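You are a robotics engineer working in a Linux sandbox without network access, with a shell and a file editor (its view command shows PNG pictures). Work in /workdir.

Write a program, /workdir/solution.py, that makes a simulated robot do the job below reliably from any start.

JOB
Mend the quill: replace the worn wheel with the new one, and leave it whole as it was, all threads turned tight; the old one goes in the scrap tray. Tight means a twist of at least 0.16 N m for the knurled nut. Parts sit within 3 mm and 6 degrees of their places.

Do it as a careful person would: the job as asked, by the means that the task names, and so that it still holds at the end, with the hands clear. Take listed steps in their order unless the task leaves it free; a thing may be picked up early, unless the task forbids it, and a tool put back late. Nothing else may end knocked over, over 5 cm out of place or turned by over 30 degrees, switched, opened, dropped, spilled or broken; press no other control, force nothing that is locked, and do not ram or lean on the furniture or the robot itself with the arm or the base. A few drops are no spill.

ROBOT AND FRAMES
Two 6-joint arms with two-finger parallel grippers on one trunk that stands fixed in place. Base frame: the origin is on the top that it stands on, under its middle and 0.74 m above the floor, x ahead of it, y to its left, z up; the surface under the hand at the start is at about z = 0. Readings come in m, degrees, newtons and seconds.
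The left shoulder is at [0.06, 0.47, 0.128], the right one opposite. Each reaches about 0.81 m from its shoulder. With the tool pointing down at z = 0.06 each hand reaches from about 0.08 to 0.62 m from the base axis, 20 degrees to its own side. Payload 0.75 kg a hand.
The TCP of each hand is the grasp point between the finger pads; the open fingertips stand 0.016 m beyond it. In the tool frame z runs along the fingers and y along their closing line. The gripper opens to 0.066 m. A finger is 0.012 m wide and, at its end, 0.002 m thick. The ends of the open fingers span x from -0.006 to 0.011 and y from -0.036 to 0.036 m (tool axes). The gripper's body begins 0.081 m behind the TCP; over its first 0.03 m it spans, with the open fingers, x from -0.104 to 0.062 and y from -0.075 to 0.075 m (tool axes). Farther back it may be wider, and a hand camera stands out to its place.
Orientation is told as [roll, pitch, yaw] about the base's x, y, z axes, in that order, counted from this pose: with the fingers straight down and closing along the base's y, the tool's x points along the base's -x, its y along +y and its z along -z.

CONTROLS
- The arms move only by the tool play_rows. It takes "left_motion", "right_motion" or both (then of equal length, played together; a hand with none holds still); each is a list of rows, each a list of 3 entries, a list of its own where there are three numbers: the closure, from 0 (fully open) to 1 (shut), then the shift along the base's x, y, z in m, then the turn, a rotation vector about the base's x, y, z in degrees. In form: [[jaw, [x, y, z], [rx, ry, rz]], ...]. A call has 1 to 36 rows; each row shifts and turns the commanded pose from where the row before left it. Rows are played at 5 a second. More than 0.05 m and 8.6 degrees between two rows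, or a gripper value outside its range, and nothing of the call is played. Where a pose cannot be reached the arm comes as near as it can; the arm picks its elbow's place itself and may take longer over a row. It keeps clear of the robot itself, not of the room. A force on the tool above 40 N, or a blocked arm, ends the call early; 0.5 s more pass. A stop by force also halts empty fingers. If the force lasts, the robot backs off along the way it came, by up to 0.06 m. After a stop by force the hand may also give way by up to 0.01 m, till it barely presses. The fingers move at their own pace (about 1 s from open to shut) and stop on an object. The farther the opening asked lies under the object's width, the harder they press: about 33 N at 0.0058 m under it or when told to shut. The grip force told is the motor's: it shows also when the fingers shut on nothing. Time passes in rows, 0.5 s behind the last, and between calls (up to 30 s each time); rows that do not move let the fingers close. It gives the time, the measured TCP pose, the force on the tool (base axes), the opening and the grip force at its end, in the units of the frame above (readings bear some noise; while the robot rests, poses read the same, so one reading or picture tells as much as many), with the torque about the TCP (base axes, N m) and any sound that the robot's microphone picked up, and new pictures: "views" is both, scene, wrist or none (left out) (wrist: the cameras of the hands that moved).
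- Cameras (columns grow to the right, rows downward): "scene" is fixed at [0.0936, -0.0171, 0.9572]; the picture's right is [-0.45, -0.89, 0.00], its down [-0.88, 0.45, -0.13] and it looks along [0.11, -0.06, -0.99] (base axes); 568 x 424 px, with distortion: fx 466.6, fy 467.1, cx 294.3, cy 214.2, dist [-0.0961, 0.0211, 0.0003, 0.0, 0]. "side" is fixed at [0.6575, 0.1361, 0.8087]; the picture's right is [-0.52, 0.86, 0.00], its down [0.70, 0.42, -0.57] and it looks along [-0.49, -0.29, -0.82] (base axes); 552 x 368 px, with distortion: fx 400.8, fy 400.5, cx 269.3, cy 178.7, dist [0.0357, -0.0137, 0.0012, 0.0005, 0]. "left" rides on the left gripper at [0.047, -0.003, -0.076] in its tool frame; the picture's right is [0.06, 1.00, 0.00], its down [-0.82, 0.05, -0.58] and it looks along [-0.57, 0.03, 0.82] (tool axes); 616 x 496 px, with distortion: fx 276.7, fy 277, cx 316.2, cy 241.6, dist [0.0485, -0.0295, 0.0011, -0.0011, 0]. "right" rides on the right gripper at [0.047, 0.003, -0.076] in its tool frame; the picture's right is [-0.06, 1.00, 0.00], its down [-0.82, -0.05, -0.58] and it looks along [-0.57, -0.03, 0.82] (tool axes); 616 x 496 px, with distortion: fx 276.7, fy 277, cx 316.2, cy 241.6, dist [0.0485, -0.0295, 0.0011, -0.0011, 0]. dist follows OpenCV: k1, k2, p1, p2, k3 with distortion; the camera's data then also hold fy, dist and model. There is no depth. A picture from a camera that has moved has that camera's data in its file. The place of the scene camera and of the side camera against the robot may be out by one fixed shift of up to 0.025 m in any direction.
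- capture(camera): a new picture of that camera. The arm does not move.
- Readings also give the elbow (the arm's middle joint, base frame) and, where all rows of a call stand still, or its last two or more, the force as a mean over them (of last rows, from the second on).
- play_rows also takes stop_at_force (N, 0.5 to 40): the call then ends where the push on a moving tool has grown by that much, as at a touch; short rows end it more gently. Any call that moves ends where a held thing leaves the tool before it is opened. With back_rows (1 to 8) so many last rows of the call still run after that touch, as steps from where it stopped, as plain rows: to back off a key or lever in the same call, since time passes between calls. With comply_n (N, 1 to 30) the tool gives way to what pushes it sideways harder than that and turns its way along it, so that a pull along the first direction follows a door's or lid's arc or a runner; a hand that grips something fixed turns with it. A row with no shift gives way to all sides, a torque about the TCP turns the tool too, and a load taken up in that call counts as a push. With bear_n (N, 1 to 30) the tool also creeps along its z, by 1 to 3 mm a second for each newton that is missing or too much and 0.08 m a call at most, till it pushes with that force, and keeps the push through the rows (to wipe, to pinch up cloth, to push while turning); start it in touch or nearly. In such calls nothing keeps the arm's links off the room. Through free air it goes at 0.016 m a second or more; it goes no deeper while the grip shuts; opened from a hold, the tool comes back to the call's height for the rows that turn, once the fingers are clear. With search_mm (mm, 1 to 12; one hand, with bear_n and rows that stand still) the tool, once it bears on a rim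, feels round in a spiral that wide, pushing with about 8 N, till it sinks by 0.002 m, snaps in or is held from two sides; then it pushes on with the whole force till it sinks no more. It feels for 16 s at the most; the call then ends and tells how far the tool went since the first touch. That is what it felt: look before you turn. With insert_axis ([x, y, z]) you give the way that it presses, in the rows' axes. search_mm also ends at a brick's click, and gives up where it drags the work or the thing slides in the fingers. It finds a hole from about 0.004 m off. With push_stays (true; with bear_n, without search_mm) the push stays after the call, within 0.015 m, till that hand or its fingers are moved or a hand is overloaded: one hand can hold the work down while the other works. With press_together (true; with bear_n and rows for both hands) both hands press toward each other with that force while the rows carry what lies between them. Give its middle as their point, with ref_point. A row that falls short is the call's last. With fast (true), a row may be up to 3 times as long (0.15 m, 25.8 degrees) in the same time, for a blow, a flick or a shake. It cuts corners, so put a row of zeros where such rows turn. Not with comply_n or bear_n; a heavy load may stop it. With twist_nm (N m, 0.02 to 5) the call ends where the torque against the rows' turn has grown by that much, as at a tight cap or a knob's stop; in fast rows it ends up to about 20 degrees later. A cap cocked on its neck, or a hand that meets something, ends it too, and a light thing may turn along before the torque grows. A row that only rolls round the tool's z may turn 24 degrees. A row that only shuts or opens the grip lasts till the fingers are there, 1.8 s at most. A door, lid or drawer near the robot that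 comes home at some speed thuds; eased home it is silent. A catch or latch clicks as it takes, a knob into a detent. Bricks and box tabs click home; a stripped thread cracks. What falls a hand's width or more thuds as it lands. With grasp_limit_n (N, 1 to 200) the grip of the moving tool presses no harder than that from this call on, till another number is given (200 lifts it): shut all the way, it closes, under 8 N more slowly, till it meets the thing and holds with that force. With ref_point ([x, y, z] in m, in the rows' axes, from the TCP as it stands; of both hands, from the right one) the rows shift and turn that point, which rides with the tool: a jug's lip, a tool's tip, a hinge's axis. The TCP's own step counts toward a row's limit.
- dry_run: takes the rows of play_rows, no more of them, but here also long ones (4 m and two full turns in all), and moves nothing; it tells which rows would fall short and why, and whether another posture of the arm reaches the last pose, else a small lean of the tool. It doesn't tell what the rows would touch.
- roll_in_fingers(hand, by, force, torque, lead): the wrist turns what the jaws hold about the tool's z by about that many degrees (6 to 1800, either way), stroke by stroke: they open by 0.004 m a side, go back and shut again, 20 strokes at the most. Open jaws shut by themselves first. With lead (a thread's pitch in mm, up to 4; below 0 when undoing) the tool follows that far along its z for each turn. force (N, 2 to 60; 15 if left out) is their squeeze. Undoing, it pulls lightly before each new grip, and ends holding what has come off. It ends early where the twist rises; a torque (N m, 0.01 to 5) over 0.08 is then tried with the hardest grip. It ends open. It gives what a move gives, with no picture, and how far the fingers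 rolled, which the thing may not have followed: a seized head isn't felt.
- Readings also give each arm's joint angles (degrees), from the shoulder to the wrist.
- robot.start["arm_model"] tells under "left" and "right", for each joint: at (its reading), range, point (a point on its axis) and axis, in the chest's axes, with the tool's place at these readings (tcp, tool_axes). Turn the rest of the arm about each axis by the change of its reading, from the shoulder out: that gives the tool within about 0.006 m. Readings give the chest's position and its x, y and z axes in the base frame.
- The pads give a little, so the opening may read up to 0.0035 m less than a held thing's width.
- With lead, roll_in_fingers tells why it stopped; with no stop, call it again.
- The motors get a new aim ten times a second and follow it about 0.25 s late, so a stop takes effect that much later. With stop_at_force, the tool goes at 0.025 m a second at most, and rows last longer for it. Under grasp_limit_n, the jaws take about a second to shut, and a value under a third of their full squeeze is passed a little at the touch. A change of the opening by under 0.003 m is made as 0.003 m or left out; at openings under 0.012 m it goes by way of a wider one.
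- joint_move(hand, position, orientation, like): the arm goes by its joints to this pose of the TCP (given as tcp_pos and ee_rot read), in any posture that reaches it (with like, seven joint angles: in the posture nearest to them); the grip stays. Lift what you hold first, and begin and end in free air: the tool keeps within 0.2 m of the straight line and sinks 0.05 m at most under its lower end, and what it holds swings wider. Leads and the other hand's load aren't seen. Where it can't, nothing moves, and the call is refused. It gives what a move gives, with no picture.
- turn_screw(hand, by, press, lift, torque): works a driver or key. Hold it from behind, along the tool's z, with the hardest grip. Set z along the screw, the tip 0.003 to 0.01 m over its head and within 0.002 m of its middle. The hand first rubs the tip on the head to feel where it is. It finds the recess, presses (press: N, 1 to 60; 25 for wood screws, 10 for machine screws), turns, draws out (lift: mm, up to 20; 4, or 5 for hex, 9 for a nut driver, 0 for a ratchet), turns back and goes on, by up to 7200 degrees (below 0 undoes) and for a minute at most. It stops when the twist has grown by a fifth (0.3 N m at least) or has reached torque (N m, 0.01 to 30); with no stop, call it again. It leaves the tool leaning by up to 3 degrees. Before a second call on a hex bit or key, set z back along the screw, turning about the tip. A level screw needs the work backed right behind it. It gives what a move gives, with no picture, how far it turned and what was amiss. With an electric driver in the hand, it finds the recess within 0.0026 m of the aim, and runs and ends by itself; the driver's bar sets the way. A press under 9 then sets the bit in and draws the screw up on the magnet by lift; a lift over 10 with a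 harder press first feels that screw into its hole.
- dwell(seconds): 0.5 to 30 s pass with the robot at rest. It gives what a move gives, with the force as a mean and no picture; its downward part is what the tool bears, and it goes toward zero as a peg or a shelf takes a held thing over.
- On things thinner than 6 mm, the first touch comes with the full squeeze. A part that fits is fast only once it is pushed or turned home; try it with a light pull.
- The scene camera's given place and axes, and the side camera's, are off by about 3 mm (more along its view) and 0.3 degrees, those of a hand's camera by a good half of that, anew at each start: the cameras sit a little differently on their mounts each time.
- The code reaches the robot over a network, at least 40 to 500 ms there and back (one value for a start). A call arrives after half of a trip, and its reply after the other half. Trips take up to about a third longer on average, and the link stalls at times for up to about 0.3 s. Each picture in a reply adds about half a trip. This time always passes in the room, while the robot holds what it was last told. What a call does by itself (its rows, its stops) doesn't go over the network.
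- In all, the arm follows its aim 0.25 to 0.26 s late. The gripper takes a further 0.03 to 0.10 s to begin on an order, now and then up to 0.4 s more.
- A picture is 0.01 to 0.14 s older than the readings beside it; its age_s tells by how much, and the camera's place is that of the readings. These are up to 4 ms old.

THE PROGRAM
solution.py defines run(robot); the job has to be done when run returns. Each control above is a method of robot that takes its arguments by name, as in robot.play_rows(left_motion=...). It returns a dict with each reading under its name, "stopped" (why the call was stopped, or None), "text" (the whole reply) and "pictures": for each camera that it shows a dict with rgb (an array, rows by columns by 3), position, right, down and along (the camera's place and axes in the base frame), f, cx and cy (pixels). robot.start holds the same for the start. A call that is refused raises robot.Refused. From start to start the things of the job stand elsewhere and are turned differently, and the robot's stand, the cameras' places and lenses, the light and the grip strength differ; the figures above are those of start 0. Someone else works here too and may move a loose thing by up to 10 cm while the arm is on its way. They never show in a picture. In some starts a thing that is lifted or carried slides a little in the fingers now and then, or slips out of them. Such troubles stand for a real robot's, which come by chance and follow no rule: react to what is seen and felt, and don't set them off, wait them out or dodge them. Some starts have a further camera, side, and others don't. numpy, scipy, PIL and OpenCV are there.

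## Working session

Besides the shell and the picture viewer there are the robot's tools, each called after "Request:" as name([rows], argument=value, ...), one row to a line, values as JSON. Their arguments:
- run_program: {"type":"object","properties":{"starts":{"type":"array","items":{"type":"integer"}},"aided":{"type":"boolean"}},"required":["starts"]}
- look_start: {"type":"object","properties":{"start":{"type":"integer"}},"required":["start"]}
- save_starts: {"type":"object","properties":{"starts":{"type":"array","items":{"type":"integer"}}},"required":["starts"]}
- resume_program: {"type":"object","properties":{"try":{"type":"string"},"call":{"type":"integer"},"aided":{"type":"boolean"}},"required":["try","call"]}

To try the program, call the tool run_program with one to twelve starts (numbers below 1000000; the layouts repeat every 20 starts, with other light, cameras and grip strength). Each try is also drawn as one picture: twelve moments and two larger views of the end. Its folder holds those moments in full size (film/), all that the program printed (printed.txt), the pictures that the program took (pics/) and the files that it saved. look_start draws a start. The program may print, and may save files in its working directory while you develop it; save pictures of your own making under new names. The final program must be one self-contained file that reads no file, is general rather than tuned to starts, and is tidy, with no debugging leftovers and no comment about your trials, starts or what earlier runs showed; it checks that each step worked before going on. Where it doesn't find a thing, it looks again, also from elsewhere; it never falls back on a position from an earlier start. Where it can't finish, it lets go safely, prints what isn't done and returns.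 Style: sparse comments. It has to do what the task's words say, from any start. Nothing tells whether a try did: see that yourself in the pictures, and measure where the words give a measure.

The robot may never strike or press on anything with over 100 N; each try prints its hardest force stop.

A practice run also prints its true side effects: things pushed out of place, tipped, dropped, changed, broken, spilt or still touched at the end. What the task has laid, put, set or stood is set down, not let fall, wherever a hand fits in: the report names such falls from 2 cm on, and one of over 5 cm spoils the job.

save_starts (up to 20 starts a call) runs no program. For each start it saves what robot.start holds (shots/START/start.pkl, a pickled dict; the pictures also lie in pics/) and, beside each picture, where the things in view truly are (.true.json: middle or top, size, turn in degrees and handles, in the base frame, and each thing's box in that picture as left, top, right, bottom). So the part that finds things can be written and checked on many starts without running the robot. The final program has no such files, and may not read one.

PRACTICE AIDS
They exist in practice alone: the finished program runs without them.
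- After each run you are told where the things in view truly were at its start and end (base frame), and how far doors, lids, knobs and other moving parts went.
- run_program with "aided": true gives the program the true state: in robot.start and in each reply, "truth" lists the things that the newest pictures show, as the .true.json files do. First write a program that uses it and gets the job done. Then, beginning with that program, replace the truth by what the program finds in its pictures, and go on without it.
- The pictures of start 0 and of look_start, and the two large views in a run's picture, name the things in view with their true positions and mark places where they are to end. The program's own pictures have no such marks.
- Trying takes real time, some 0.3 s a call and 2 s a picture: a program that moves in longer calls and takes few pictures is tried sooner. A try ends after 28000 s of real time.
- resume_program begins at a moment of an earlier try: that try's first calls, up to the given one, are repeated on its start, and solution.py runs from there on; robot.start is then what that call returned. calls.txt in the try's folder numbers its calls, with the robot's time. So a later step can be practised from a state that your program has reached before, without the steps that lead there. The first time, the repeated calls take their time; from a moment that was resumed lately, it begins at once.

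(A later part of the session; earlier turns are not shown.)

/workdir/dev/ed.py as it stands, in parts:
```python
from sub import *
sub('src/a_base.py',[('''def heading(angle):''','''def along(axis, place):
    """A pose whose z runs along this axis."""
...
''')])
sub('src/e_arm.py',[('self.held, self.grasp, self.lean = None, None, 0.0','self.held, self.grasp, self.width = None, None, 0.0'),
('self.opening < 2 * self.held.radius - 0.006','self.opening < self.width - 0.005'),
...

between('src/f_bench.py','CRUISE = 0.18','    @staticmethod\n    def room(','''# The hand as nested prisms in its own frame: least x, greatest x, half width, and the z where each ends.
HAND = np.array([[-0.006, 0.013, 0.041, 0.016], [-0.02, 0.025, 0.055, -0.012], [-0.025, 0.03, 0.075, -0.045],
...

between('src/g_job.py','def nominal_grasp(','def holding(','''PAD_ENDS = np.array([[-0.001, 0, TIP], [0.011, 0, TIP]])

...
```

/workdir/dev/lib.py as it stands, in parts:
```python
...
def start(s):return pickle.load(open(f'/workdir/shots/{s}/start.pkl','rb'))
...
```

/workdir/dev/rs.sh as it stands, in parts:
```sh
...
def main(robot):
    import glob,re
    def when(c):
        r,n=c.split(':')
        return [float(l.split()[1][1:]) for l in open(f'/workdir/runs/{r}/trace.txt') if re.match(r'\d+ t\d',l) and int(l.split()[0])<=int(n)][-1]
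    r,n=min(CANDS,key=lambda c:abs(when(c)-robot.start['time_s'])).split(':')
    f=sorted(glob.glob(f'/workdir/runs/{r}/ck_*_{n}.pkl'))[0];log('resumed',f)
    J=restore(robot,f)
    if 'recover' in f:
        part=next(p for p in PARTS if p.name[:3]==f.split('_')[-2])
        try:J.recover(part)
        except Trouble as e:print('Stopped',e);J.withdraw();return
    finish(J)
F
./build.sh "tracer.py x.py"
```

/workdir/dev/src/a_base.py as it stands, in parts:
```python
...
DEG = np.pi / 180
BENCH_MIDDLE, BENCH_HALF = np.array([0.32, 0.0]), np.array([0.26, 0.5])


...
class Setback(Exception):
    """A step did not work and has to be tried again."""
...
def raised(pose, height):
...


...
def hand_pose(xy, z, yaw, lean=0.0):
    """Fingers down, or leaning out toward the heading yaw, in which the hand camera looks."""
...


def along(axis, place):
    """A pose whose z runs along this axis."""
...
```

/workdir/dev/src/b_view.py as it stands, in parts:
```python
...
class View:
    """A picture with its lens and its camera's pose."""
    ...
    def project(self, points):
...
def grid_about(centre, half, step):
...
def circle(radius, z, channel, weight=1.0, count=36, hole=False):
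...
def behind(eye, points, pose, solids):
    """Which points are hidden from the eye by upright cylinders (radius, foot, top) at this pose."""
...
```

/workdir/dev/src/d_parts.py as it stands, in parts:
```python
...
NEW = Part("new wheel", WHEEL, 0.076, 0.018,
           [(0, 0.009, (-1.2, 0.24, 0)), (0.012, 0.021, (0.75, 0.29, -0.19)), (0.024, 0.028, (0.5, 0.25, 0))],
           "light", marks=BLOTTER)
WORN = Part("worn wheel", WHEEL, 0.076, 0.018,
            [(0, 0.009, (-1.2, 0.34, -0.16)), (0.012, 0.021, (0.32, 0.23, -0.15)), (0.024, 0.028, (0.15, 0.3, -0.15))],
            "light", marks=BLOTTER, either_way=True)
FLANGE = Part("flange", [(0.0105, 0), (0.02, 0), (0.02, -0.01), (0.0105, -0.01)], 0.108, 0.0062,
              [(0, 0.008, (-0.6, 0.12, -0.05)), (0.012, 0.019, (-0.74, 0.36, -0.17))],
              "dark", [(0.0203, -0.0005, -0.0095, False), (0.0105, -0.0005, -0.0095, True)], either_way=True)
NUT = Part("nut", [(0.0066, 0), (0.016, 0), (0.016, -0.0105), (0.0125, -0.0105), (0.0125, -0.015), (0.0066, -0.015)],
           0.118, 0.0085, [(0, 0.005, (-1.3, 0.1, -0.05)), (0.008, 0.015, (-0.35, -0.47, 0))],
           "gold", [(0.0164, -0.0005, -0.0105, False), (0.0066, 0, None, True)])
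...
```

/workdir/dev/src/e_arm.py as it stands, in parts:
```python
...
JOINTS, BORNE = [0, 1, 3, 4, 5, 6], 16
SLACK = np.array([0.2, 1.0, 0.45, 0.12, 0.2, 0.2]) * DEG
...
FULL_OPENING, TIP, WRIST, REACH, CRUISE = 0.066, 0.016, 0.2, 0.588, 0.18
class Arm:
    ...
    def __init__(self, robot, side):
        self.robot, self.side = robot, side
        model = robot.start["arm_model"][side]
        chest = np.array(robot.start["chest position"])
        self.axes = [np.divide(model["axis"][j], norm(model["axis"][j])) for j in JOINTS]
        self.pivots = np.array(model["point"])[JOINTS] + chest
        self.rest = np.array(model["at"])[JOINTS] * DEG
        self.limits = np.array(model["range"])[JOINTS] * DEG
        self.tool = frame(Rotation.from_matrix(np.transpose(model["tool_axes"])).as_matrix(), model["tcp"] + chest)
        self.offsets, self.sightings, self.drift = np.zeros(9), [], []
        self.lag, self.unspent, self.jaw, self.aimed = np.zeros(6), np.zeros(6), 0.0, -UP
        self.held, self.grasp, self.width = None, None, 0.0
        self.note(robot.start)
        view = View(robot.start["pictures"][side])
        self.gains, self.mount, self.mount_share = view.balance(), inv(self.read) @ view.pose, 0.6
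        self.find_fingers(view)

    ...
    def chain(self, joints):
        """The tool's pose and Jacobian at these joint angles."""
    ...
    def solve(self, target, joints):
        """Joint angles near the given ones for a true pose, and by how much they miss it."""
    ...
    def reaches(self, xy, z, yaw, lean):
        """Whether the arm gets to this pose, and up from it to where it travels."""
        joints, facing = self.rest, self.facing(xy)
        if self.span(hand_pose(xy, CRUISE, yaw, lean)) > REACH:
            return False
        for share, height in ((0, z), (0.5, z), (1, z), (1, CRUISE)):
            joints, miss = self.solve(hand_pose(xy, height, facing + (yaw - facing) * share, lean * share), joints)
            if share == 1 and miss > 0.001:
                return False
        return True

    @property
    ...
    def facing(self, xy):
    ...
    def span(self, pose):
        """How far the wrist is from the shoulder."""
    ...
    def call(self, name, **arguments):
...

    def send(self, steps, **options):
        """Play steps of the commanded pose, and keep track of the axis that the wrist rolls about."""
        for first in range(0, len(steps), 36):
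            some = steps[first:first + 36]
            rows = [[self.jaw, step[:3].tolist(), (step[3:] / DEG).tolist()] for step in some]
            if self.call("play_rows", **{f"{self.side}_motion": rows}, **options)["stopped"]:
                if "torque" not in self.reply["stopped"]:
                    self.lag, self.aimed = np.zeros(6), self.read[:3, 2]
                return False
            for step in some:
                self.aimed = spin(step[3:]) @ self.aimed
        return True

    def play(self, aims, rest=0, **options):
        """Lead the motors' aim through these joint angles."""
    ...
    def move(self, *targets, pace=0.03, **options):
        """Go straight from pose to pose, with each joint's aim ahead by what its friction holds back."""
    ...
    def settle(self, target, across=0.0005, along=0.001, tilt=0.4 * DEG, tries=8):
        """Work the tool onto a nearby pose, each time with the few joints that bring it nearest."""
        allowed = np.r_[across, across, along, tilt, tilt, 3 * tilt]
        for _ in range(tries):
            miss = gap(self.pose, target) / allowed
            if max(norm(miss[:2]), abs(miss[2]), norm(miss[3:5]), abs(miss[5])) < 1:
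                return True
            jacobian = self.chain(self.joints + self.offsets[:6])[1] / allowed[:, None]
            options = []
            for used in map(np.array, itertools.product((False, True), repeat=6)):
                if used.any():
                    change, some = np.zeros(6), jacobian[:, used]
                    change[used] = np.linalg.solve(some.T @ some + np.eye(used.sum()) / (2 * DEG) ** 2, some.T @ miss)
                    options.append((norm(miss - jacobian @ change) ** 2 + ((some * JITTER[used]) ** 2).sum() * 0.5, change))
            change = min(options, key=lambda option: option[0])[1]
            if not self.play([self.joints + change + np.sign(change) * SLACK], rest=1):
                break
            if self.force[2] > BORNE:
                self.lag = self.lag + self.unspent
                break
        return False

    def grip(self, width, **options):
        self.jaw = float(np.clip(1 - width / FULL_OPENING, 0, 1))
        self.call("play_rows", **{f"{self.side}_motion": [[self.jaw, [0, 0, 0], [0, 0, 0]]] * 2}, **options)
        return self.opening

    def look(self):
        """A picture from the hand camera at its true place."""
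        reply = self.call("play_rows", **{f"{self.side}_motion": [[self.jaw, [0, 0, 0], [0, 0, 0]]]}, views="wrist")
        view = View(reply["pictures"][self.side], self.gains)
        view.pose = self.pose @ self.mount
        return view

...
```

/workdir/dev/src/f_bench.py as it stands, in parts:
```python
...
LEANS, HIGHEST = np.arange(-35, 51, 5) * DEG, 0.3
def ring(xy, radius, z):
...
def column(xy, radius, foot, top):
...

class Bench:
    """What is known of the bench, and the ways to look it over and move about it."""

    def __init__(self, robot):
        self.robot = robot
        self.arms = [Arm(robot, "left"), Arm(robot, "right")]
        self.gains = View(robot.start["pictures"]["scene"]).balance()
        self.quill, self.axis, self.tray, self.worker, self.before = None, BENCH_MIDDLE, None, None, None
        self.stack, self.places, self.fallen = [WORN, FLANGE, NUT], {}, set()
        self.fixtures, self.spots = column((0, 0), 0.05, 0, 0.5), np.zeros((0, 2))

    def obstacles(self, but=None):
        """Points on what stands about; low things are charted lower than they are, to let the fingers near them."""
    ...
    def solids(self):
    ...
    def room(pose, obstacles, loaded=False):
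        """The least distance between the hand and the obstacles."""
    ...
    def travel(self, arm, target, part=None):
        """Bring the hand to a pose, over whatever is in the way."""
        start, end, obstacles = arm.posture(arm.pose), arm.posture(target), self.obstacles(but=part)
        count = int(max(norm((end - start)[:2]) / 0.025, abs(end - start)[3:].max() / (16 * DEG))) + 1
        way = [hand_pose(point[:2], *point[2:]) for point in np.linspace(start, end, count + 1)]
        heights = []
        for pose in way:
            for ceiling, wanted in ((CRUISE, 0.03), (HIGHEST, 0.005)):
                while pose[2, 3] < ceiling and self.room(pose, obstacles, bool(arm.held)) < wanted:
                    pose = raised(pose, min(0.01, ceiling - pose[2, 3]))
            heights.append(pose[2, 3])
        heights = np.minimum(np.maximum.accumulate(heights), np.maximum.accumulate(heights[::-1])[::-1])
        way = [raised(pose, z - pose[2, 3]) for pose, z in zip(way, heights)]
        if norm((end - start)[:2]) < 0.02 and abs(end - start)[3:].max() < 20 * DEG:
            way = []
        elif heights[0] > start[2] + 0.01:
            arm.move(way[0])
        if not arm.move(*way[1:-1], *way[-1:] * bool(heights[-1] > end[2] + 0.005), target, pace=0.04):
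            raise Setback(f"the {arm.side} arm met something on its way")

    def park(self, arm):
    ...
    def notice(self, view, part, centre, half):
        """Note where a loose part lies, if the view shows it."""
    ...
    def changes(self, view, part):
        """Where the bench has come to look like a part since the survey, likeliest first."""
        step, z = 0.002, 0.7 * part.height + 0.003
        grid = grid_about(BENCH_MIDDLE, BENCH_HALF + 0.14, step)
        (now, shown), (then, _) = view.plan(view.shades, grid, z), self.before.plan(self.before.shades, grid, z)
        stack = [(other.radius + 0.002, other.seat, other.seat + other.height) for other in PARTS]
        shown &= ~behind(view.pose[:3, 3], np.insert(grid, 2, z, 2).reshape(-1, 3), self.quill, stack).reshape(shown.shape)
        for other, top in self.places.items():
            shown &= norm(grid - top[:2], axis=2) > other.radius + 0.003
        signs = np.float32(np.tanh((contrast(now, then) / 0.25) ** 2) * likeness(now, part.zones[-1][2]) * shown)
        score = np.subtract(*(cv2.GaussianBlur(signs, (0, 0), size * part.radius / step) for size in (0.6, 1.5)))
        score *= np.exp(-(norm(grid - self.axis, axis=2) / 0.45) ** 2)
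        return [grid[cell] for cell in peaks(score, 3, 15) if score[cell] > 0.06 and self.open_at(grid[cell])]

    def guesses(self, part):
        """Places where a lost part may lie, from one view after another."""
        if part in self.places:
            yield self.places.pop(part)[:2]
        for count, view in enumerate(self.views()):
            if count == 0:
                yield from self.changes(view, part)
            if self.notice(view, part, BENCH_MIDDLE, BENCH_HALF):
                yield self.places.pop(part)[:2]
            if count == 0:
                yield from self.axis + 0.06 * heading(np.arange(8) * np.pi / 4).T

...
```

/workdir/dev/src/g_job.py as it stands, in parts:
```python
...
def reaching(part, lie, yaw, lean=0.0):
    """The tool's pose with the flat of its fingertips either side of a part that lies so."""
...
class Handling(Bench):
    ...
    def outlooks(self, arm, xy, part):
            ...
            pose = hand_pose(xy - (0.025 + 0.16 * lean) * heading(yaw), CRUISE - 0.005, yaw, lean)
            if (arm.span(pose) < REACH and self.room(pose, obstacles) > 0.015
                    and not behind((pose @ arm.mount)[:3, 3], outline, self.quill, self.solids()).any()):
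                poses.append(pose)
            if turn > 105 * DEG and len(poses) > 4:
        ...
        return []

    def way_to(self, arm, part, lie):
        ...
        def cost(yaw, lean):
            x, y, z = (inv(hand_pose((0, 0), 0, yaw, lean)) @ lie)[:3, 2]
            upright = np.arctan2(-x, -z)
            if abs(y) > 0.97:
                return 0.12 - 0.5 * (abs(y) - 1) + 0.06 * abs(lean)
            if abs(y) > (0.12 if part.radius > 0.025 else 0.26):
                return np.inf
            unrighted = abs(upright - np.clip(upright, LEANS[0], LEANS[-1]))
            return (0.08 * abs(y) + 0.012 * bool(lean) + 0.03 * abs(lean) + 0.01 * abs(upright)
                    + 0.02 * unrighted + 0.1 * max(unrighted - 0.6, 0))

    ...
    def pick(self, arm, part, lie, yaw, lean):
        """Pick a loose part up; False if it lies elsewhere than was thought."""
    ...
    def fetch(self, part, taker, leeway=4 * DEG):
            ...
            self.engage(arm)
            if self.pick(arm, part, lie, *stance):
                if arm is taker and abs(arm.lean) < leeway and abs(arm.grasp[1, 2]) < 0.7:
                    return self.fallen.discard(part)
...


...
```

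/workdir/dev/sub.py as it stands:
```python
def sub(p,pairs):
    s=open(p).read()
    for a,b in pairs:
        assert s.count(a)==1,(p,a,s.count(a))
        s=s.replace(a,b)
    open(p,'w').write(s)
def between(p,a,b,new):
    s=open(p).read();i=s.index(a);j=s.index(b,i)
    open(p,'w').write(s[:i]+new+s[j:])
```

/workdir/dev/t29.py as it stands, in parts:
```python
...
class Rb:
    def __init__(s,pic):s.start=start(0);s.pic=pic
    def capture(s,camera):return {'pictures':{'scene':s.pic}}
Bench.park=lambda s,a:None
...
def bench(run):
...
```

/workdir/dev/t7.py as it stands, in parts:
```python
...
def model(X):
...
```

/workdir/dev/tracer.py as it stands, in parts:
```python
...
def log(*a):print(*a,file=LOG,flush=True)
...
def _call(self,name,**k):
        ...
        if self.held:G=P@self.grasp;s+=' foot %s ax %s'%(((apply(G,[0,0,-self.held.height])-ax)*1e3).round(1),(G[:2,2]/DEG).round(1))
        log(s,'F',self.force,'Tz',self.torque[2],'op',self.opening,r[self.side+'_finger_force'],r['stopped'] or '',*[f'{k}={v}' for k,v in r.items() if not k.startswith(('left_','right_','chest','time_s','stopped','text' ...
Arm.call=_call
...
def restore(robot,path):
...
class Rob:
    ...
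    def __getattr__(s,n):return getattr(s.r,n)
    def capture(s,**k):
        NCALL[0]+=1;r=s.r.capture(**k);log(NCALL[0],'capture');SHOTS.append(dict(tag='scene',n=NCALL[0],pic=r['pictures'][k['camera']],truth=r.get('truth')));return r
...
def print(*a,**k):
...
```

```bash
cd /workdir/dev; python3 - <<'F'
from sub import *
sub('src/e_arm.py',[
("""        self.limits = np.array(model["range"])[JOINTS] * DEG
""","""        self.limits = np.array(model["range"])[JOINTS] * DEG
        self.limits[4, 0] = 12 * DEG  # a straight wrist cannot follow the tool's turns
"""),
("""        joints, facing = self.rest, self.facing(xy)
        if self.span(hand_pose(xy, CRUISE, yaw, lean)) > REACH:
            return False
        for share, height in ((0, z), (0.5, z), (1, z), (1, CRUISE)):
            joints, miss = self.solve(hand_pose(xy, height, facing + (yaw - facing) * share, lean * share), joints)
            if share == 1 and miss > 0.001:
                return False
        return True
""","""        joints, facing, poses = self.rest, self.facing(xy), [self.read]
        if self.span(hand_pose(xy, CRUISE, yaw, lean)) > REACH:
            return False
        for share, height in ((0, z), (0.5, z), (1, z), (1, (z + CRUISE) / 2), (1, CRUISE)):
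            joints, miss = self.solve(hand_pose(xy, height, facing + (yaw - facing) * share, lean * share), joints)
            poses.append(self.chain(joints)[0])
            if share == 1 and miss > 0.001:
                return False
        return "robot's body" not in self.robot.dry_run(**self.motion(list(map(gap, poses, poses[1:]))))["text"]
"""),
("""    def send(self, steps, **options):
""","""    def motion(self, steps):
        return {f"{self.side}_motion": [[self.jaw, step[:3].tolist(), (step[3:] / DEG).tolist()] for step in steps]}

    def send(self, steps, **options):
"""),
("""            rows = [[self.jaw, step[:3].tolist(), (step[3:] / DEG).tolist()] for step in some]
            if self.call("play_rows", **{f"{self.side}_motion": rows}, **options)["stopped"]:
                if "torque" not in self.reply["stopped"]:
""","""            reply = self.call("play_rows", **self.motion(some), **options)
            if reply["stopped"] or "out of reach" in reply["text"]:
                if "torque" not in (reply["stopped"] or ""):
"""),
("""        self.call("play_rows", **{f"{self.side}_motion": [[self.jaw, [0, 0, 0], [0, 0, 0]]] * 2}, **options)
""","""        self.call("play_rows", **self.motion(np.zeros((2, 6))))
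"""),
("    def grip(self, width, **options):","    def grip(self, width):"),
("""        reply = self.call("play_rows", **{f"{self.side}_motion": [[self.jaw, [0, 0, 0], [0, 0, 0]]]}, views="wrist")
""","""        reply = self.call("play_rows", **self.motion(np.zeros((1, 6))), views="wrist")
"""),
("""            if not self.play([self.joints + change + np.sign(change) * SLACK], rest=1):
                break
""","""            if norm(miss[:3] * allowed[:3]) > 0.05 or not self.play([self.joints + change + np.sign(change) * SLACK], rest=1):
                raise Setback(f"the {self.side} hand did not get to its place")
"""),
])
sub('src/f_bench.py',[
("""        self.fixtures, self.spots = column((0, 0), 0.05, 0, 0.5), np.zeros((0, 2))
""","""        self.fixtures, self.spots = MAST, np.zeros((0, 2))
"""),
("""class Bench:
""","""MAST = np.vstack([column((0, 0), 0.05, 0, 0.06), *(ring((-0.27 * z, 0), 0.03, z) for z in np.arange(0.07, 0.5, 0.015))])


class Bench:
"""),
("""            for ceiling, wanted in ((CRUISE, 0.03), (HIGHEST, 0.005)):
                while pose[2, 3] < ceiling and self.room(pose, obstacles, bool(arm.held)) < wanted:
                    pose = raised(pose, min(0.01, ceiling - pose[2, 3]))
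            heights.append(pose[2, 3])
""","""            usual = max(pose[2, 3], CRUISE)
            clear = (z for z in np.r_[np.arange(pose[2, 3], usual, 0.01), np.arange(usual, HIGHEST, 0.01)]
                     if self.room(raised(pose, z - pose[2, 3]), obstacles, bool(arm.held)) > (0.03 if z < usual else 0.005))
            heights.append(next(clear, usual))
"""),
("""        elif heights[0] > start[2] + 0.01:
            arm.move(way[0])
        if not arm.move(*way[1:-1], *way[-1:] * bool(heights[-1] > end[2] + 0.005), target, pace=0.04):
            raise Setback(f"the {arm.side} arm met something on its way")
""","""        if (way and heights[0] > start[2] + 0.01 and not arm.move(way[0])
                or not arm.move(*way[1:-1], *way[-1:] * bool(heights[-1] > end[2] + 0.005), target, pace=0.04)):
            raise Setback(f"the {arm.side} arm was held up on its way")
"""),
])
sub('src/g_job.py',[
("""            if (arm.span(pose) < REACH and self.room(pose, obstacles) > 0.015
                    and not behind((pose @ arm.mount)[:3, 3], outline, self.quill, self.solids()).any()):
""","""            hidden = behind((pose @ arm.mount)[:3, 3], outline, self.quill, self.solids()).any()
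            if not hidden and self.room(pose, obstacles) > 0.015 and arm.reaches(pose[:2, 3], pose[2, 3], yaw, lean):
"""),
])
sub('tracer.py',[("""    def capture(s,**k):""","""    def dry_run(s,**k):
        NCALL[0]+=1;r=s.r.dry_run(**k)
        if 'every row' not in r['text']:log(NCALL[0],'dry',r['text'][:150])
        return r
    def capture(s,**k):""")])
sub('t29.py',[("    def capture(s,camera)","    def dry_run(s,**k):return {'text':''}\n    def capture(s,camera)")])
F
grep -n "grip(" src/*.py | grep -v "grip([A-Za-z0-9_. *+,()]*)$" | head; grep -n "out of reach" -r ../runs/031_start74/trace.txt | head -1 | cut -c1-50; tail -3 ../runs/030_start74/calls.txt; ./rs.sh 025_start63:423 025_start74:86 025_start70:113
```

```text
src/e_arm.py:244:    def grip(self, width):
src/g_job.py:105:        if abs(arm.grip(0) - width + 0.001) > 0.003:
38:397 t572 l pick.travel.move.c9                 
94 13.3 s dry_run
95 13.4 s dry_run
96 13.6 s dry_run
```

Request:
resume_program(try="runs/025_start63", call=423, aided=true)

```text
start 63: the program ran to its end; ended at 616 s after 31 calls; force stops 0; side effects: none; picture: runs/032_start63/film.png
truly, at the start (base frame, m): new wheel middle [0.381, 0.127, 0.016], turned -167.0 degrees; wheel flange middle [0.265, 0.05, 0.113], turned -90.0 degrees; knurled nut middle [0.265, 0.05, 0.126], turned -90.0 degrees; worn wheel middle [0.265, 0.05, 0.092], turned -90.0 degrees; scrap tray top [0.3, -0.25, 0.004], turned -105.0 degrees; scrap tray middle [0.3, -0.25, 0.013], turned -105.0 degrees; leaflet middle [0.567, 0.132, 0.133], turned -83.0 degrees
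truly, at the end (base frame, m): new wheel middle [0.265, 0.05, 0.092], turned 176.0 degrees; wheel flange middle [0.265, 0.05, 0.113], turned -86.0 degrees; knurled nut middle [0.201, 0.047, 0.016], turned -86.0 degrees; worn wheel middle [0.3, -0.251, 0.02], turned -153.0 degrees; scrap tray top [0.301, -0.25, 0.004], turned -105.0 degrees; dust mask middle [0.62, 0.54, 0.032], turned -65.0 degrees; tape measure middle [0.64, -0.42, 0.033], turned -120.0 degrees; scrap tray middle [0.301, -0.25, 0.013], turned -105.0 degrees; leaflet middle [0.567, 0.132, 0.133], turned -83.0 degrees
Stopped the nut lies where no hand gets at it
['fitting the nut', 'tightening the nut']
```

Request:
resume_program(try="runs/025_start74", call=86, aided=true)

```text
start 74: the program ran to its end; ended at 1000 s after 922 calls; force stops 0; side effects: none; picture: runs/033_start74/film.png
truly, at the start (base frame, m): new wheel middle [0.297, 0.291, 0.016], turned -51.0 degrees; wheel flange middle [0.265, 0.1, 0.113], turned -90.0 degrees; knurled nut middle [0.265, 0.1, 0.126], turned -90.0 degrees; worn wheel middle [0.265, 0.1, 0.092], turned -90.0 degrees; scrap tray top [0.401, -0.159, 0.004], turned -66.0 degrees; scrap tray middle [0.401, -0.159, 0.013], turned -66.0 degrees; leaflet middle [0.557, 0.215, 0.133], turned -78.0 degrees
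truly, at the end (base frame, m): new wheel middle [0.265, 0.1, 0.092], turned -70.0 degrees; wheel flange middle [0.265, 0.1, 0.113], turned -87.0 degrees; knurled nut middle [-0.039, 0.168, 0.008], turned 123.0 degrees; worn wheel middle [0.399, -0.16, 0.02], turned -126.0 degrees; scrap tray top [0.401, -0.158, 0.004], turned -65.0 degrees; dust mask middle [0.62, 0.59, 0.032], turned -65.0 degrees; leaflet middle [0.557, 0.215, 0.133], turned -78.0 degrees; tape measure middle [0.64, -0.37, 0.033], turned -120.0 degrees; scrap tray middle [0.401, -0.158, 0.013], turned -65.0 degrees; torch middle [0.63, -0.78, 0.022], turned -78.0 degrees
Trying again: the left arm was held up on its way
Trying again: the left arm was held up on its way
Trying again: the left arm was held up on its way
Trying again: the left arm was held up on its way
Trying again: the left arm was held up on its way
Trying again: the left arm was held up on its way
Trying again: the left arm was held up on its way
Trying again: the left arm was held up on its way
Trying again: the left arm was held up on its way
Trying again: the left arm was held up on its way
Trying again: the left arm was held up on its way
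Trying again: the left arm was held up on its way
Trying again: the left arm was held up on its way
Trying again: the left arm was held up on its way
Trying again: the left arm was held up on its way
Trying again: the left arm was held up on its way
Trying again: the left arm was held up on its way
Trying again: the left arm was held up on its way
Stopped too many setbacks
['fitting the nut', 'tightening the nut']
```

Request:
resume_program(try="runs/025_start70", call=113, aided=true)

```text
start 70: the program ran to its end; ended at 492 s after 256 calls; force stops 0; side effects: none; picture: runs/034_start70/film.png
truly, at the start (base frame, m): new wheel middle [0.248, 0.239, 0.016], turned 79.0 degrees; wheel flange middle [0.265, 0.1, 0.113], turned -90.0 degrees; knurled nut middle [0.265, 0.1, 0.126], turned -90.0 degrees; worn wheel middle [0.265, 0.1, 0.092], turned -90.0 degrees; scrap tray top [0.163, -0.08, 0.004], turned -71.0 degrees; leaflet middle [0.509, 0.166, 0.133], turned -86.0 degrees
truly, at the end (base frame, m): new wheel middle [0.248, 0.239, 0.016], turned 79.0 degrees; wheel flange middle [0.265, 0.1, 0.113], turned -90.0 degrees; knurled nut middle [-0.019, 0.116, 0.008], turned -7.0 degrees; worn wheel middle [0.265, 0.1, 0.092], turned -90.0 degrees; scrap tray top [0.163, -0.08, 0.004], turned -71.0 degrees; dust mask middle [0.62, 0.59, 0.032], turned -65.0 degrees; tape measure middle [0.64, -0.37, 0.033], turned -120.0 degrees; leaflet middle [0.509, 0.165, 0.133], turned -86.0 degrees; torch middle [0.63, -0.78, 0.022], turned -78.0 degrees
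Stopped the nut was not found
```

```bash
cd /workdir; echo 032; grep -v truth runs/032_start63/trace.txt | sed -E 's/ +/ /g' | cut -c1-150 | tail -8; echo 033; grep -v truth runs/033_start74/trace.txt | grep 'out of reach\|lie \|way_to\|!!!' | sed -E 's/ +/ /g; s/F \[.*left hand out of reach, approached as far as the arm can//; s/left joints.*//' | cut -c1-230 | sed -n '1,14p'; echo 034;  grep -v truth runs/034_start70/trace.txt | grep 'out of reach\|lie \|way_to\|!!!\|changes\|notice' | sed -E 's/ +/ /g' | cut -c1-150 | head -30
```

```text
032
453 t609 l fit_on.fetch.locate.look tcp [-84.7 -14.9 175.8] yaw 39 tilt [1.1 2.1] F [-2.8 13.2 -5.6] Tz -0.03 op 0.066 0.0 left joints allow a turn ab
 lie nut mid [-63.9 -2. 15. ] axis [ 1. 0.02 -0.01] tilt 90 score 1.81
 way_to None
 way_to None
!!! Stopped the nut lies where no hand gets at it
454 t616 l withdraw.park.travel.move tcp [126.9 425.8 252.4] yaw 0 tilt [-2.2 -1.4] F [-9.3 0. -5.5] Tz -0.01 op 0.066 0.1 left joints allow a turn ab
 travel miss [ 2.96 -1.67 2.38 -1.4 2.19 0.09]
!!! ['fitting the nut', 'tightening the nut']
033
 lie nut mid [-306.6 65.3 9.1] axis [-0. -0.01 -1. ] tilt 179 score 2.38
 way_to [-37. 0.]
 way_to [-79. 0.]
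 lie nut mid [-306.5 65.6 8.4] axis [-0. -0. -1.] tilt 180 score 2.42
 way_to [-133. -35.]
329 t421 l fetch.pick.travel.move tcp [-320.7 61. 178.9] yaw -72 tilt [-6.1 19.1] =row 11 (row 11: the arm would meet the robot's body; short by 0.001 m and 8.0 degrees) 
!!! Trying again: the left arm was held up on its way
350 t426 l fetch.locate.travel.move tcp [-320.8 60.5 179.3] yaw -72 tilt [-6.1 19.2] =row 1 (row 1: the arm would meet the robot's body; short by 0.002 m and 4.0 degrees) 
!!! Trying again: the left arm was held up on its way
 lie nut mid [-306.7 65.7 8.4] axis [-0. 0.01 -1. ] tilt 179 score 2.41
 lie nut mid [-306.8 66.1 6.6] axis [0. 0.01 1. ] tilt 0 score 2.42
 way_to [-128. -35.]
411 t491 l fetch.pick.travel.move tcp [-318.5 61.5 179.1] yaw -72 tilt [-6.6 19.6] =row 11 (row 11: the arm would meet the robot's body; short by 0.0 m and 6.0 degrees) 
!!! Trying again: the left arm was held up on its way
034
 changes []
 notice nut True [0.495 0.04 0.015]
 lie nut mid [192.5 -91.4 30. ] axis [ 0.88 0.48 -0.01] tilt 90 score 0.64
 lie nut mid [55.5 34.3 28.3] axis [ 1. -0.01 0.02] tilt 89 score 0.16
 lie nut mid [43.7 57.9 15.1] axis [-0.63 -0.78 0.02] tilt 89 score 0.14
 lie nut mid [30.3 57.9 15. ] axis [ 0.02 -1. 0.01] tilt 90 score 0.18
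 lie nut mid [-40.7 13.8 18. ] axis [-0.98 0.05 -0.21] tilt 102 score 0.63
 lie nut mid [-42.5 9.4 19.2] axis [-0.95 0.04 -0.29] tilt 107 score 0.65
 lie nut mid [-41.6 -14.5 17.1] axis [-0.96 -0.05 -0.26] tilt 105 score 0.64
 lie nut mid [-35.6 -57.5 16. ] axis [ 0.21 0.97 -0.11] tilt 97 score 0.26
 lie nut mid [ 37.4 -58.2 15.7] axis [-0.5 0.87 0. ] tilt 90 score 0.20
 notice nut False [0.]
 notice nut False [0.]
 notice nut False [0.]
 notice nut False [0.]
 notice nut False [0.]
 notice nut False [0.]
 notice nut False [0.]
 notice nut False [0.]
 notice nut False [0.]
 notice nut False [0.]
!!! Stopped the nut was not found
```

```bash
cd /workdir/dev; cat > t32.py <<'F'
from t29 import *
J,S=bench('/workdir/runs/025_start63');J.stack=[NEW,FLANGE];J.places={};A=J.arms[0]
lie=along(np.array([1,.02,-.01])/norm([1,.02,-.01]),np.r_[J.axis,0]+[-.0639+.0075,-.002,.016])
ob=J.obstacles(but=NUT)
for A in J.arms:
  for yaw in (0,5,-5,-10,10,180,90,-90):
    row=[]
    for lean in (-35,-20,0,20,35,50):
        P=reaching(NUT,lie,yaw*DEG,lean*DEG)
        r=[J.room(P,o[None]) for o in ob[norm(ob[:,:2]-lie[:2,3],axis=1)<.25]];k=np.argmin(r);o=ob[norm(ob[:,:2]-lie[:2,3],axis=1)<.25][k]
        f=A.facing(lie[:2,3]);y=f+(yaw*DEG-f+np.pi)%(2*np.pi)-np.pi
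        row.append('%3.0f %s %s'%(min(r)*1e3,((o-np.r_[J.axis,0])*1e3).round().astype(int),'R' if A.reaches(P[:2,3],P[2,3],y,lean*DEG) else '-'))
    print(A.side[0],yaw,' | '.join(row))
S=pickle.load(open('/workdir/runs/034_start70/shots.pkl','rb'))
s=[s for s in S if s['tag']=='scene'][0];v=View(s['pic']);im=np.ascontiguousarray(s['pic']['rgb'][...,::-1]);p=v.project(np.array([-.019,.116,.015]));print(p)
cv2.circle(im,tuple(map(int,p)),16,(0,0,255),1);cv2.imwrite('m.png',im)
F
python3 t32.py
```

```text
l 0 -50 [ 23   0 118] R | -52 [  9   0 132] R | -35 [  9   0 132] R | -10 [ -9   0 132] R |   8 [-50 -40   3] R | -15 [-272  -58  130] R
l 5 -50 [ 23   0 118] R | -52 [  9   0 132] R | -35 [  9   0 132] R | -10 [ -9   0 132] R |   6 [-50 -42   3] R | -13 [-271  -66  130] R
l -5 -50 [ 23   0 118] R | -52 [  9   0 132] R | -35 [  9   0 132] R | -10 [ -9   0 132] R |   6 [-50  34   3] R | -13 [-280  -45  130] R
l -10 -50 [ 22  -6 118] R | -51 [  9  -2 132] R | -35 [  9   0 132] R | -10 [ -9   2 132] R |   4 [-50  34   3] R |  -0 [-293  -37  130] R
l 10 -50 [ 22   6 118] R | -52 [  9   2 132] R | -35 [  9   0 132] R | -10 [ -9  -2 132] R |   4 [-50 -42   3] R | -11 [-272  -58  130] R
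l 180 -26 [-275  -51  130] R |   6 [-31   0 108] R | -19 [-23   0 118] R | -46 [ -8   5 132] R | -54 [  9   0 132] R | -49 [ 23   0 118] R
l 90 -16 [-8 30 78] R | -26 [-16  27  93] R | -27 [-31   0 108] R | -26 [-16 -27  93] R | -17 [ -5  -8 132] - | -15 [-21 -21  48] -
l -90 -15 [-21 -21  48] - | -22 [-16 -27  93] R | -27 [-14  -4 118] R | -26 [-22  22  93] R | -18 [ -6   6 132] R | -15 [-21  21  48] R
r 0 -50 [ 23   0 118] - | -52 [  9   0 132] - | -35 [  9   0 132] - | -10 [ -9   0 132] - |   8 [-50 -40   3] R | -15 [-272  -58  130] R
r 5 -50 [ 23   0 118] - | -52 [  9   0 132] - | -35 [  9   0 132] - | -10 [ -9   0 132] R |   6 [-50 -42   3] R | -13 [-271  -66  130] R
r -5 -50 [ 23   0 118] - | -52 [  9   0 132] - | -35 [  9   0 132] - | -10 [ -9   0 132] - |   6 [-50  34   3] R | -13 [-280  -45  130] R
r -10 -50 [ 22  -6 118] - | -51 [  9  -2 132] - | -35 [  9   0 132] - | -10 [ -9   2 132] - |   4 [-50  34   3] - |  -0 [-293  -37  130] -
r 10 -50 [ 22   6 118] - | -52 [  9   2 132] - | -35 [  9   0 132] - | -10 [ -9  -2 132] R |   4 [-50 -42   3] R | -11 [-272  -58  130] R
r 180 -26 [-275  -51  130] R |   6 [-31   0 108] - | -19 [-23   0 118] - | -46 [ -8   5 132] - | -54 [  9   0 132] - | -49 [ 23   0 118] -
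r 90 -16 [-8 30 78] - | -26 [-16  27  93] - | -27 [-31   0 108] - | -26 [-16 -27  93] R | -17 [ -5  -8 132] R | -15 [-21 -21  48] R
r -90 -15 [-21 -21  48] R | -22 [-16 -27  93] R | -27 [-14  -4 118] - | -26 [-22  22  93] - | -18 [ -6   6 132] - | -15 [-21  21  48] -
[224.3225781  341.88390133]
```

View /workdir/dev/m.png

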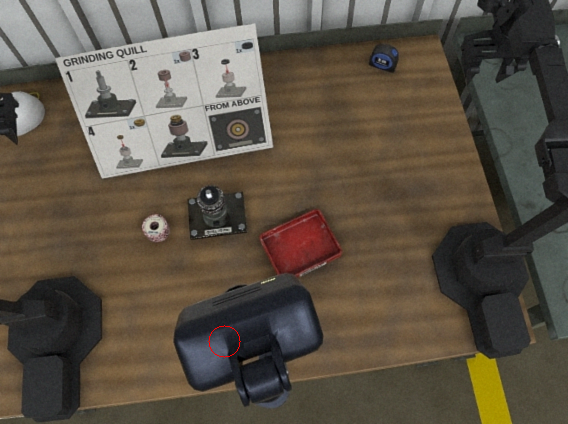

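```bash
cd /workdir/dev; python3 - <<'F'
from sub import *
sub('src/a_base.py',[("""BENCH_MIDDLE, BENCH_HALF = np.array([0.32, 0.0]), np.array([0.26, 0.5])
""","""BENCH_MIDDLE, BENCH_HALF, BENCH_BORDER = np.array([0.32, 0.0]), np.array([0.26, 0.5]), 0.14
""")])
sub('src/f_bench.py',[
("grid_about(BENCH_MIDDLE, BENCH_HALF + 0.14, step)","grid_about(BENCH_MIDDLE, BENCH_HALF + BENCH_BORDER, step)"),
("""            if self.notice(view, part, BENCH_MIDDLE, BENCH_HALF):
                yield""","""            if self.notice(view, part, BENCH_MIDDLE, BENCH_HALF + BENCH_BORDER):
                yield"""),
("""        self.stack, self.places, self.fallen = [WORN, FLANGE, NUT], {}, set()
""","""        self.stack, self.places, self.fallen, self.failed = [WORN, FLANGE, NUT], {}, set(), []
"""),
])
sub('src/g_job.py',[
("""            x, y, z = (inv(hand_pose((0, 0), 0, yaw, lean)) @ lie)[:3, 2]
            upright = np.arctan2(-x, -z)
            if abs(y) > 0.97:
                return 0.12 - 0.5 * (abs(y) - 1) + 0.06 * abs(lean)
""","""            x, y, z = (inv(hand_pose((0, 0), 0, yaw, lean)) @ lie)[:3, 2]
            upright = np.arctan2(-x, -z)
            doubt = sum(0.06 * np.exp(-(norm(np.subtract(stance, (yaw, lean))) / 0.5) ** 2) for stance in self.failed)
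            if abs(y) > 0.97:
                return doubt + 0.12 - 0.5 * (abs(y) - 1) + 0.06 * abs(lean)
"""),
("""            return (0.08 * abs(y) + 0.012""","""            return (doubt + 0.08 * abs(y) + 0.012"""),
("""        \"\"\"The best yaw and lean to take a part at: across its width, and so that it can be set down upright.\"\"\"""",
"""        \"\"\"The best yaw and lean to take a part at: across its width, so that it can be set down upright, and unlike
        those that have failed.\"\"\""""),
("""            if self.pick(arm, part, lie, *stance):
                if arm""","""            self.failed.append(stance)
            picked = self.pick(arm, part, lie, *stance)
            self.failed = [] if picked else self.failed[:-1]
            if picked:
                if arm"""),
])
sub('rs.sh',[("""    J=restore(robot,f)
""","""    J=restore(robot,f);J.__dict__.setdefault('failed',[])
    if np.allclose(J.fixtures[0],[.05,0,.5]):J.fixtures=np.vstack([MAST,J.fixtures[816:]])
    for a in J.arms:a.limits[4,0]=12*DEG
""")])
sub('tracer.py',[("'left_','right_','chest'","'left_','right_','left joint','right joint','chest'")])
F
./rs.sh 025_start63:423 025_start74:86 025_start70:113
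```

```text
(no output)
```

Request:
resume_program(try="runs/025_start63", call=423, aided=true)

```text
start 63: the program ran to its end; ended at 1083 s after 392 calls; force stops 0; side effects: none; picture: runs/035_start63/film.png
truly, at the start (base frame, m): new wheel middle [0.381, 0.127, 0.016], turned -167.0 degrees; wheel flange middle [0.265, 0.05, 0.113], turned -90.0 degrees; knurled nut middle [0.265, 0.05, 0.126], turned -90.0 degrees; worn wheel middle [0.265, 0.05, 0.092], turned -90.0 degrees; scrap tray top [0.3, -0.25, 0.004], turned -105.0 degrees; scrap tray middle [0.3, -0.25, 0.013], turned -105.0 degrees; leaflet middle [0.567, 0.132, 0.133], turned -83.0 degrees
truly, at the end (base frame, m): new wheel middle [0.265, 0.05, 0.092], turned 176.0 degrees; wheel flange middle [0.265, 0.05, 0.113], turned -64.0 degrees; knurled nut middle [0.265, 0.05, 0.126], turned -129.0 degrees; worn wheel middle [0.3, -0.251, 0.02], turned -153.0 degrees; scrap tray top [0.301, -0.25, 0.004], turned -105.0 degrees; dust mask middle [0.62, 0.54, 0.032], turned -65.0 degrees; tape measure middle [0.64, -0.42, 0.033], turned -120.0 degrees; scrap tray middle [0.301, -0.25, 0.013], turned -105.0 degrees; leaflet middle [0.567, 0.132, 0.133], turned -83.0 degrees
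[]
```

Request:
resume_program(try="runs/025_start74", call=86, aided=true)

```text
start 74: the program ran to its end; ended at 742 s after 620 calls; force stops 0; side effects: none; picture: runs/036_start74/film.png
truly, at the start (base frame, m): new wheel middle [0.297, 0.291, 0.016], turned -51.0 degrees; wheel flange middle [0.265, 0.1, 0.113], turned -90.0 degrees; knurled nut middle [0.265, 0.1, 0.126], turned -90.0 degrees; worn wheel middle [0.265, 0.1, 0.092], turned -90.0 degrees; scrap tray top [0.401, -0.159, 0.004], turned -66.0 degrees; scrap tray middle [0.401, -0.159, 0.013], turned -66.0 degrees; leaflet middle [0.557, 0.215, 0.133], turned -78.0 degrees
truly, at the end (base frame, m): new wheel middle [0.265, 0.1, 0.092], turned -81.0 degrees; wheel flange middle [0.265, 0.1, 0.113], turned -22.0 degrees; knurled nut middle [-0.039, 0.168, 0.008], turned 123.0 degrees; worn wheel middle [0.397, -0.163, 0.02], turned -127.0 degrees; scrap tray top [0.402, -0.159, 0.004], turned -65.0 degrees; leaflet middle [0.557, 0.215, 0.133], turned -78.0 degrees; tape measure middle [0.64, -0.37, 0.033], turned -120.0 degrees; scrap tray middle [0.402, -0.159, 0.013], turned -65.0 degrees; torch middle [0.63, -0.78, 0.022], turned -78.0 degrees
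Trying again: the flange slipped out of the fingers
Trying again: the left arm was held up on its way
Trying again: the left arm was held up on its way
Trying again: the left arm was held up on its way
Trying again: the left arm was held up on its way
Trying again: the left arm was held up on its way
Trying again: the left arm was held up on its way
Trying again: the left arm was held up on its way
Trying again: the left arm was held up on its way
Trying again: the left arm was held up on its way
Trying again: the left arm was held up on its way
Trying again: the left arm was held up on its way
Trying again: the left arm was held up on its way
Trying again: the left arm was held up on its way
Trying again: the left arm was held up on its way
Trying again: the left arm was held up on its way
Trying again: the left arm was held up on its way
Trying again: the left arm was held up on its way
Trying again: the left arm was held up on its way
Trying again: the left arm was held up on its way
Trying again: the left arm was held up on its way
Trying again: the left arm was held up on its way
Trying again: the left arm was held up on its way
Trying again: the left arm was held up on its way
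Trying again: the left arm was held up on its way
Trying again: the left arm was held up on its way
Trying again: the left arm was held up on its way
Trying again: the left arm was held up on its way
Trying again: the left arm was held up on its way
Trying again: the left arm was held up on its way
Trying again: the left arm was held up on its way
Stopped too many setbacks
['fitting the nut', 'tightening the nut']
```

Request:
resume_program(try="runs/025_start70", call=113, aided=true)

```text
start 70: the program ran to its end; ended at 510 s after 274 calls; force stops 0; side effects: none; picture: runs/037_start70/film.png
truly, at the start (base frame, m): new wheel middle [0.248, 0.239, 0.016], turned 79.0 degrees; wheel flange middle [0.265, 0.1, 0.113], turned -90.0 degrees; knurled nut middle [0.265, 0.1, 0.126], turned -90.0 degrees; worn wheel middle [0.265, 0.1, 0.092], turned -90.0 degrees; scrap tray top [0.163, -0.08, 0.004], turned -71.0 degrees; leaflet middle [0.509, 0.166, 0.133], turned -86.0 degrees
truly, at the end (base frame, m): new wheel middle [0.248, 0.239, 0.016], turned 79.0 degrees; wheel flange middle [0.265, 0.1, 0.113], turned -90.0 degrees; knurled nut middle [-0.019, 0.116, 0.008], turned -7.0 degrees; worn wheel middle [0.265, 0.1, 0.092], turned -90.0 degrees; scrap tray top [0.163, -0.08, 0.004], turned -71.0 degrees; dust mask middle [0.62, 0.59, 0.032], turned -65.0 degrees; tape measure middle [0.64, -0.37, 0.033], turned -120.0 degrees; leaflet middle [0.589, 0.132, 0.133], turned -99.0 degrees
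Stopped the nut was not found
```

```bash
cd /workdir; echo 036; grep -v truth runs/036_start74/trace.txt | grep 'out of reach\|way_to\|!!!' | sed -E 's/ +/ /g; s/F \[.*left hand out of reach, approached as far as the arm can//; s/left joints.*//' | cut -c1-230 | sed -n '1,16p'; echo 037;  grep -v truth runs/037_start70/trace.txt | grep 'out of reach\|lie \|way_to\|!!!\|changes\|notice\|views' | sed -E 's/ +/ /g' | cut -c1-150 | tail -36
```

```text
036
 way_to [-37. 0.]
 way_to [-79. 0.]
!!! Trying again: the flange slipped out of the fingers
 way_to [-149. 0.]
 way_to [-79. 0.]
 way_to [-143. -35.]
445 t531 l fetch.pick.travel.move tcp [-321. 62.8 179.2] yaw -74 tilt [-5.5 18.4] =row 11 (row 11: the arm would meet the robot's body; short by 0.001 m and 4.0 degrees)
!!! Trying again: the left arm was held up on its way
470 t536 l fetch.locate.travel.move tcp [-321.7 62. 179.6] yaw -74 tilt [-5.1 18.5] =row 1 (row 1: the arm would meet the robot's body; short by 0.002 m and 8.0 degrees)
!!! Trying again: the left arm was held up on its way
 way_to [-93. 50.]
568 t620 l fetch.locate.travel.move tcp [-89.6 183. 290.1] yaw -57 tilt [ 30.3 -47.3] =row 15 (row 15: joint 4 at its end (1 is at the shoulder); short by 0.003 m and 1.0 degrees)
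!!! Trying again: the left arm was held up on its way
!!! Trying again: the left arm was held up on its way
635 t673 l check.inspect.travel.move tcp [-274.1 41.4 179. ] yaw -102 tilt [-2.3 -0.1] =row 1 (row 1: joint 4, 6 at its end (1 is at the shoulder); short by 0.026 m and 6.0 degrees) stops so far=1
!!! Trying again: the left arm was held up on its way
037
 lie nut mid [-41.6 -14.9 17.9] axis [-0.96 -0.04 -0.26] tilt 105 score 0.64
 lie nut mid [-35.5 -57.4 15.8] axis [ 0.19 0.97 -0.12] tilt 97 score 0.25
 lie nut mid [ 37.8 -58.1 15.3] axis [-0.5 0.87 0.01] tilt 90 score 0.19
348 t447 l guesses.views.travel.move tcp [ 18.8 277.3 268.6] yaw -20 tilt [-1.6 -0.2] F [ 9.2 -5.1 5.8] Tz -0.02 op 0.066 0.0 
349 t448 l locate.guesses.views.look tcp [ 18.7 278.5 268.4] yaw -20 tilt [-1.7 -0.3] F [ 9.2 -4.7 4.5] Tz 0.05 op 0.066 0.0 
 notice nut True [0.583 0.195 0.015]
 lie nut mid [317.5 56.6 30. ] axis [-0.98 -0.22 -0.01] tilt 90 score 0.29
368 t472 l guesses.views.travel.move tcp [-52.1 170.2 271.8] yaw -49 tilt [-1. -1.] F [ 7.5 -7.8 4.6] Tz 0.04 op 0.066 0.0 
369 t472 l locate.guesses.views.look tcp [-53.1 170.9 271.5] yaw -50 tilt [-1.1 -0.9] F [ 7.5 -6.8 4.2] Tz 0.02 op 0.066 0.0 
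 notice nut False [0.]
370 t475 l guesses.views.travel.move tcp [-172.4 111.7 256.7] yaw -80 tilt [0.4 0.5] F [-0.1 8.3 -4.8] Tz 0.04 op 0.066 0.0 
371 t476 l locate.guesses.views.look tcp [-173.1 111.3 257. ] yaw -80 tilt [0.4 0.4] F [ 0.4 8.1 -4.9] Tz 0.06 op 0.066 0.0 
 notice nut False [0.]
372 t479 l guesses.views.travel.move tcp [-39. -22.8 256.2] yaw -65 tilt [-0.4 0.2] F [-5.2 13.6 -8.8] Tz -0.05 op 0.066 0.0 
373 t480 l locate.guesses.views.look tcp [-38.1 -23.6 256.4] yaw -65 tilt [-0.4 0.2] F [-5.5 13.5 -8.3] Tz -0.06 op 0.066 0.1 
 notice nut False [0.]
374 t483 l guesses.views.travel.move tcp [105.1 92.3 260.7] yaw -40 tilt [0.3 0. ] F [-10.3 10.1 -9.8] Tz -0.02 op 0.066 0.0 
375 t484 l locate.guesses.views.look tcp [105.6 92.4 260.9] yaw -40 tilt [ 0.3 -0. ] F [-9.8 9.1 -7.3] Tz -0.04 op 0.066 0.1 
 notice nut False [0.]
376 t488 l views.park.travel.move tcp [112.2 384.7 253.4] yaw -0 tilt [ 0.2 -0.3] F [10. -0.2 6.4] Tz 0.01 op 0.066 0.1 
377 t490 r guesses.views.travel.move tcp [ 19. -498.6 263.8] yaw 20 tilt [1. 0.2] F [9.5 2.3 4.5] Tz 0.03 op 0.066 0.1 
378 t491 r locate.guesses.views.look tcp [ 17.6 -497.9 263.9] yaw 20 tilt [1. 0.2] F [9.1 2.1 4.2] Tz 0.0 op 0.066 0.1 
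 notice nut False [0.]
379 t493 r guesses.views.travel.move tcp [ -53.4 -384.5 257.2] yaw 50 tilt [-0.5 -0.6] F [-4.8 -6.6 -6.4] Tz 0.0 op 0.066 0.0 
380 t494 r locate.guesses.views.look tcp [ -53.5 -383.6 257.3] yaw 50 tilt [-0.5 -0.6] F [-2.9 -6.3 -5.3] Tz -0.01 op 0.066 0.1 
 notice nut False [0.]
381 t497 r guesses.views.travel.move tcp [-172.9 -336.1 260.4] yaw 80 tilt [0. 0.] F [ 0.1 -7.4 -6.4] Tz -0.02 op 0.066 0.1 
382 t498 r locate.guesses.views.look tcp [-173.7 -335. 260.5] yaw 80 tilt [0. 0.1] F [-0.5 -7. -5.1] Tz -0.05 op 0.066 0.0 
 notice nut False [0.]
383 t501 r guesses.views.travel.move tcp [ -37.4 -200.2 254. ] yaw 65 tilt [-0.2 -0.4] F [ -5.9 -13.2 -9. ] Tz 0.01 op 0.066 0.1 
384 t502 r locate.guesses.views.look tcp [ -36.6 -199.1 254.3] yaw 65 tilt [-0.2 -0.4] F [ -6.9 -11.6 -8.2] Tz 0.01 op 0.066 0.0 
 notice nut False [0.]
385 t505 r guesses.views.travel.move tcp [ 104.8 -310.5 262.5] yaw 40 tilt [0.2 0.1] F [-12.3 -8. -9.6] Tz 0.0 op 0.066 0.1 
386 t506 r locate.guesses.views.look tcp [ 105.1 -310.5 262.8] yaw 40 tilt [0.2 0.1] F [-11.3 -8.2 -8.8] Tz 0.01 op 0.066 0.1 
 notice nut False [0.]
!!! Stopped the nut was not found
```

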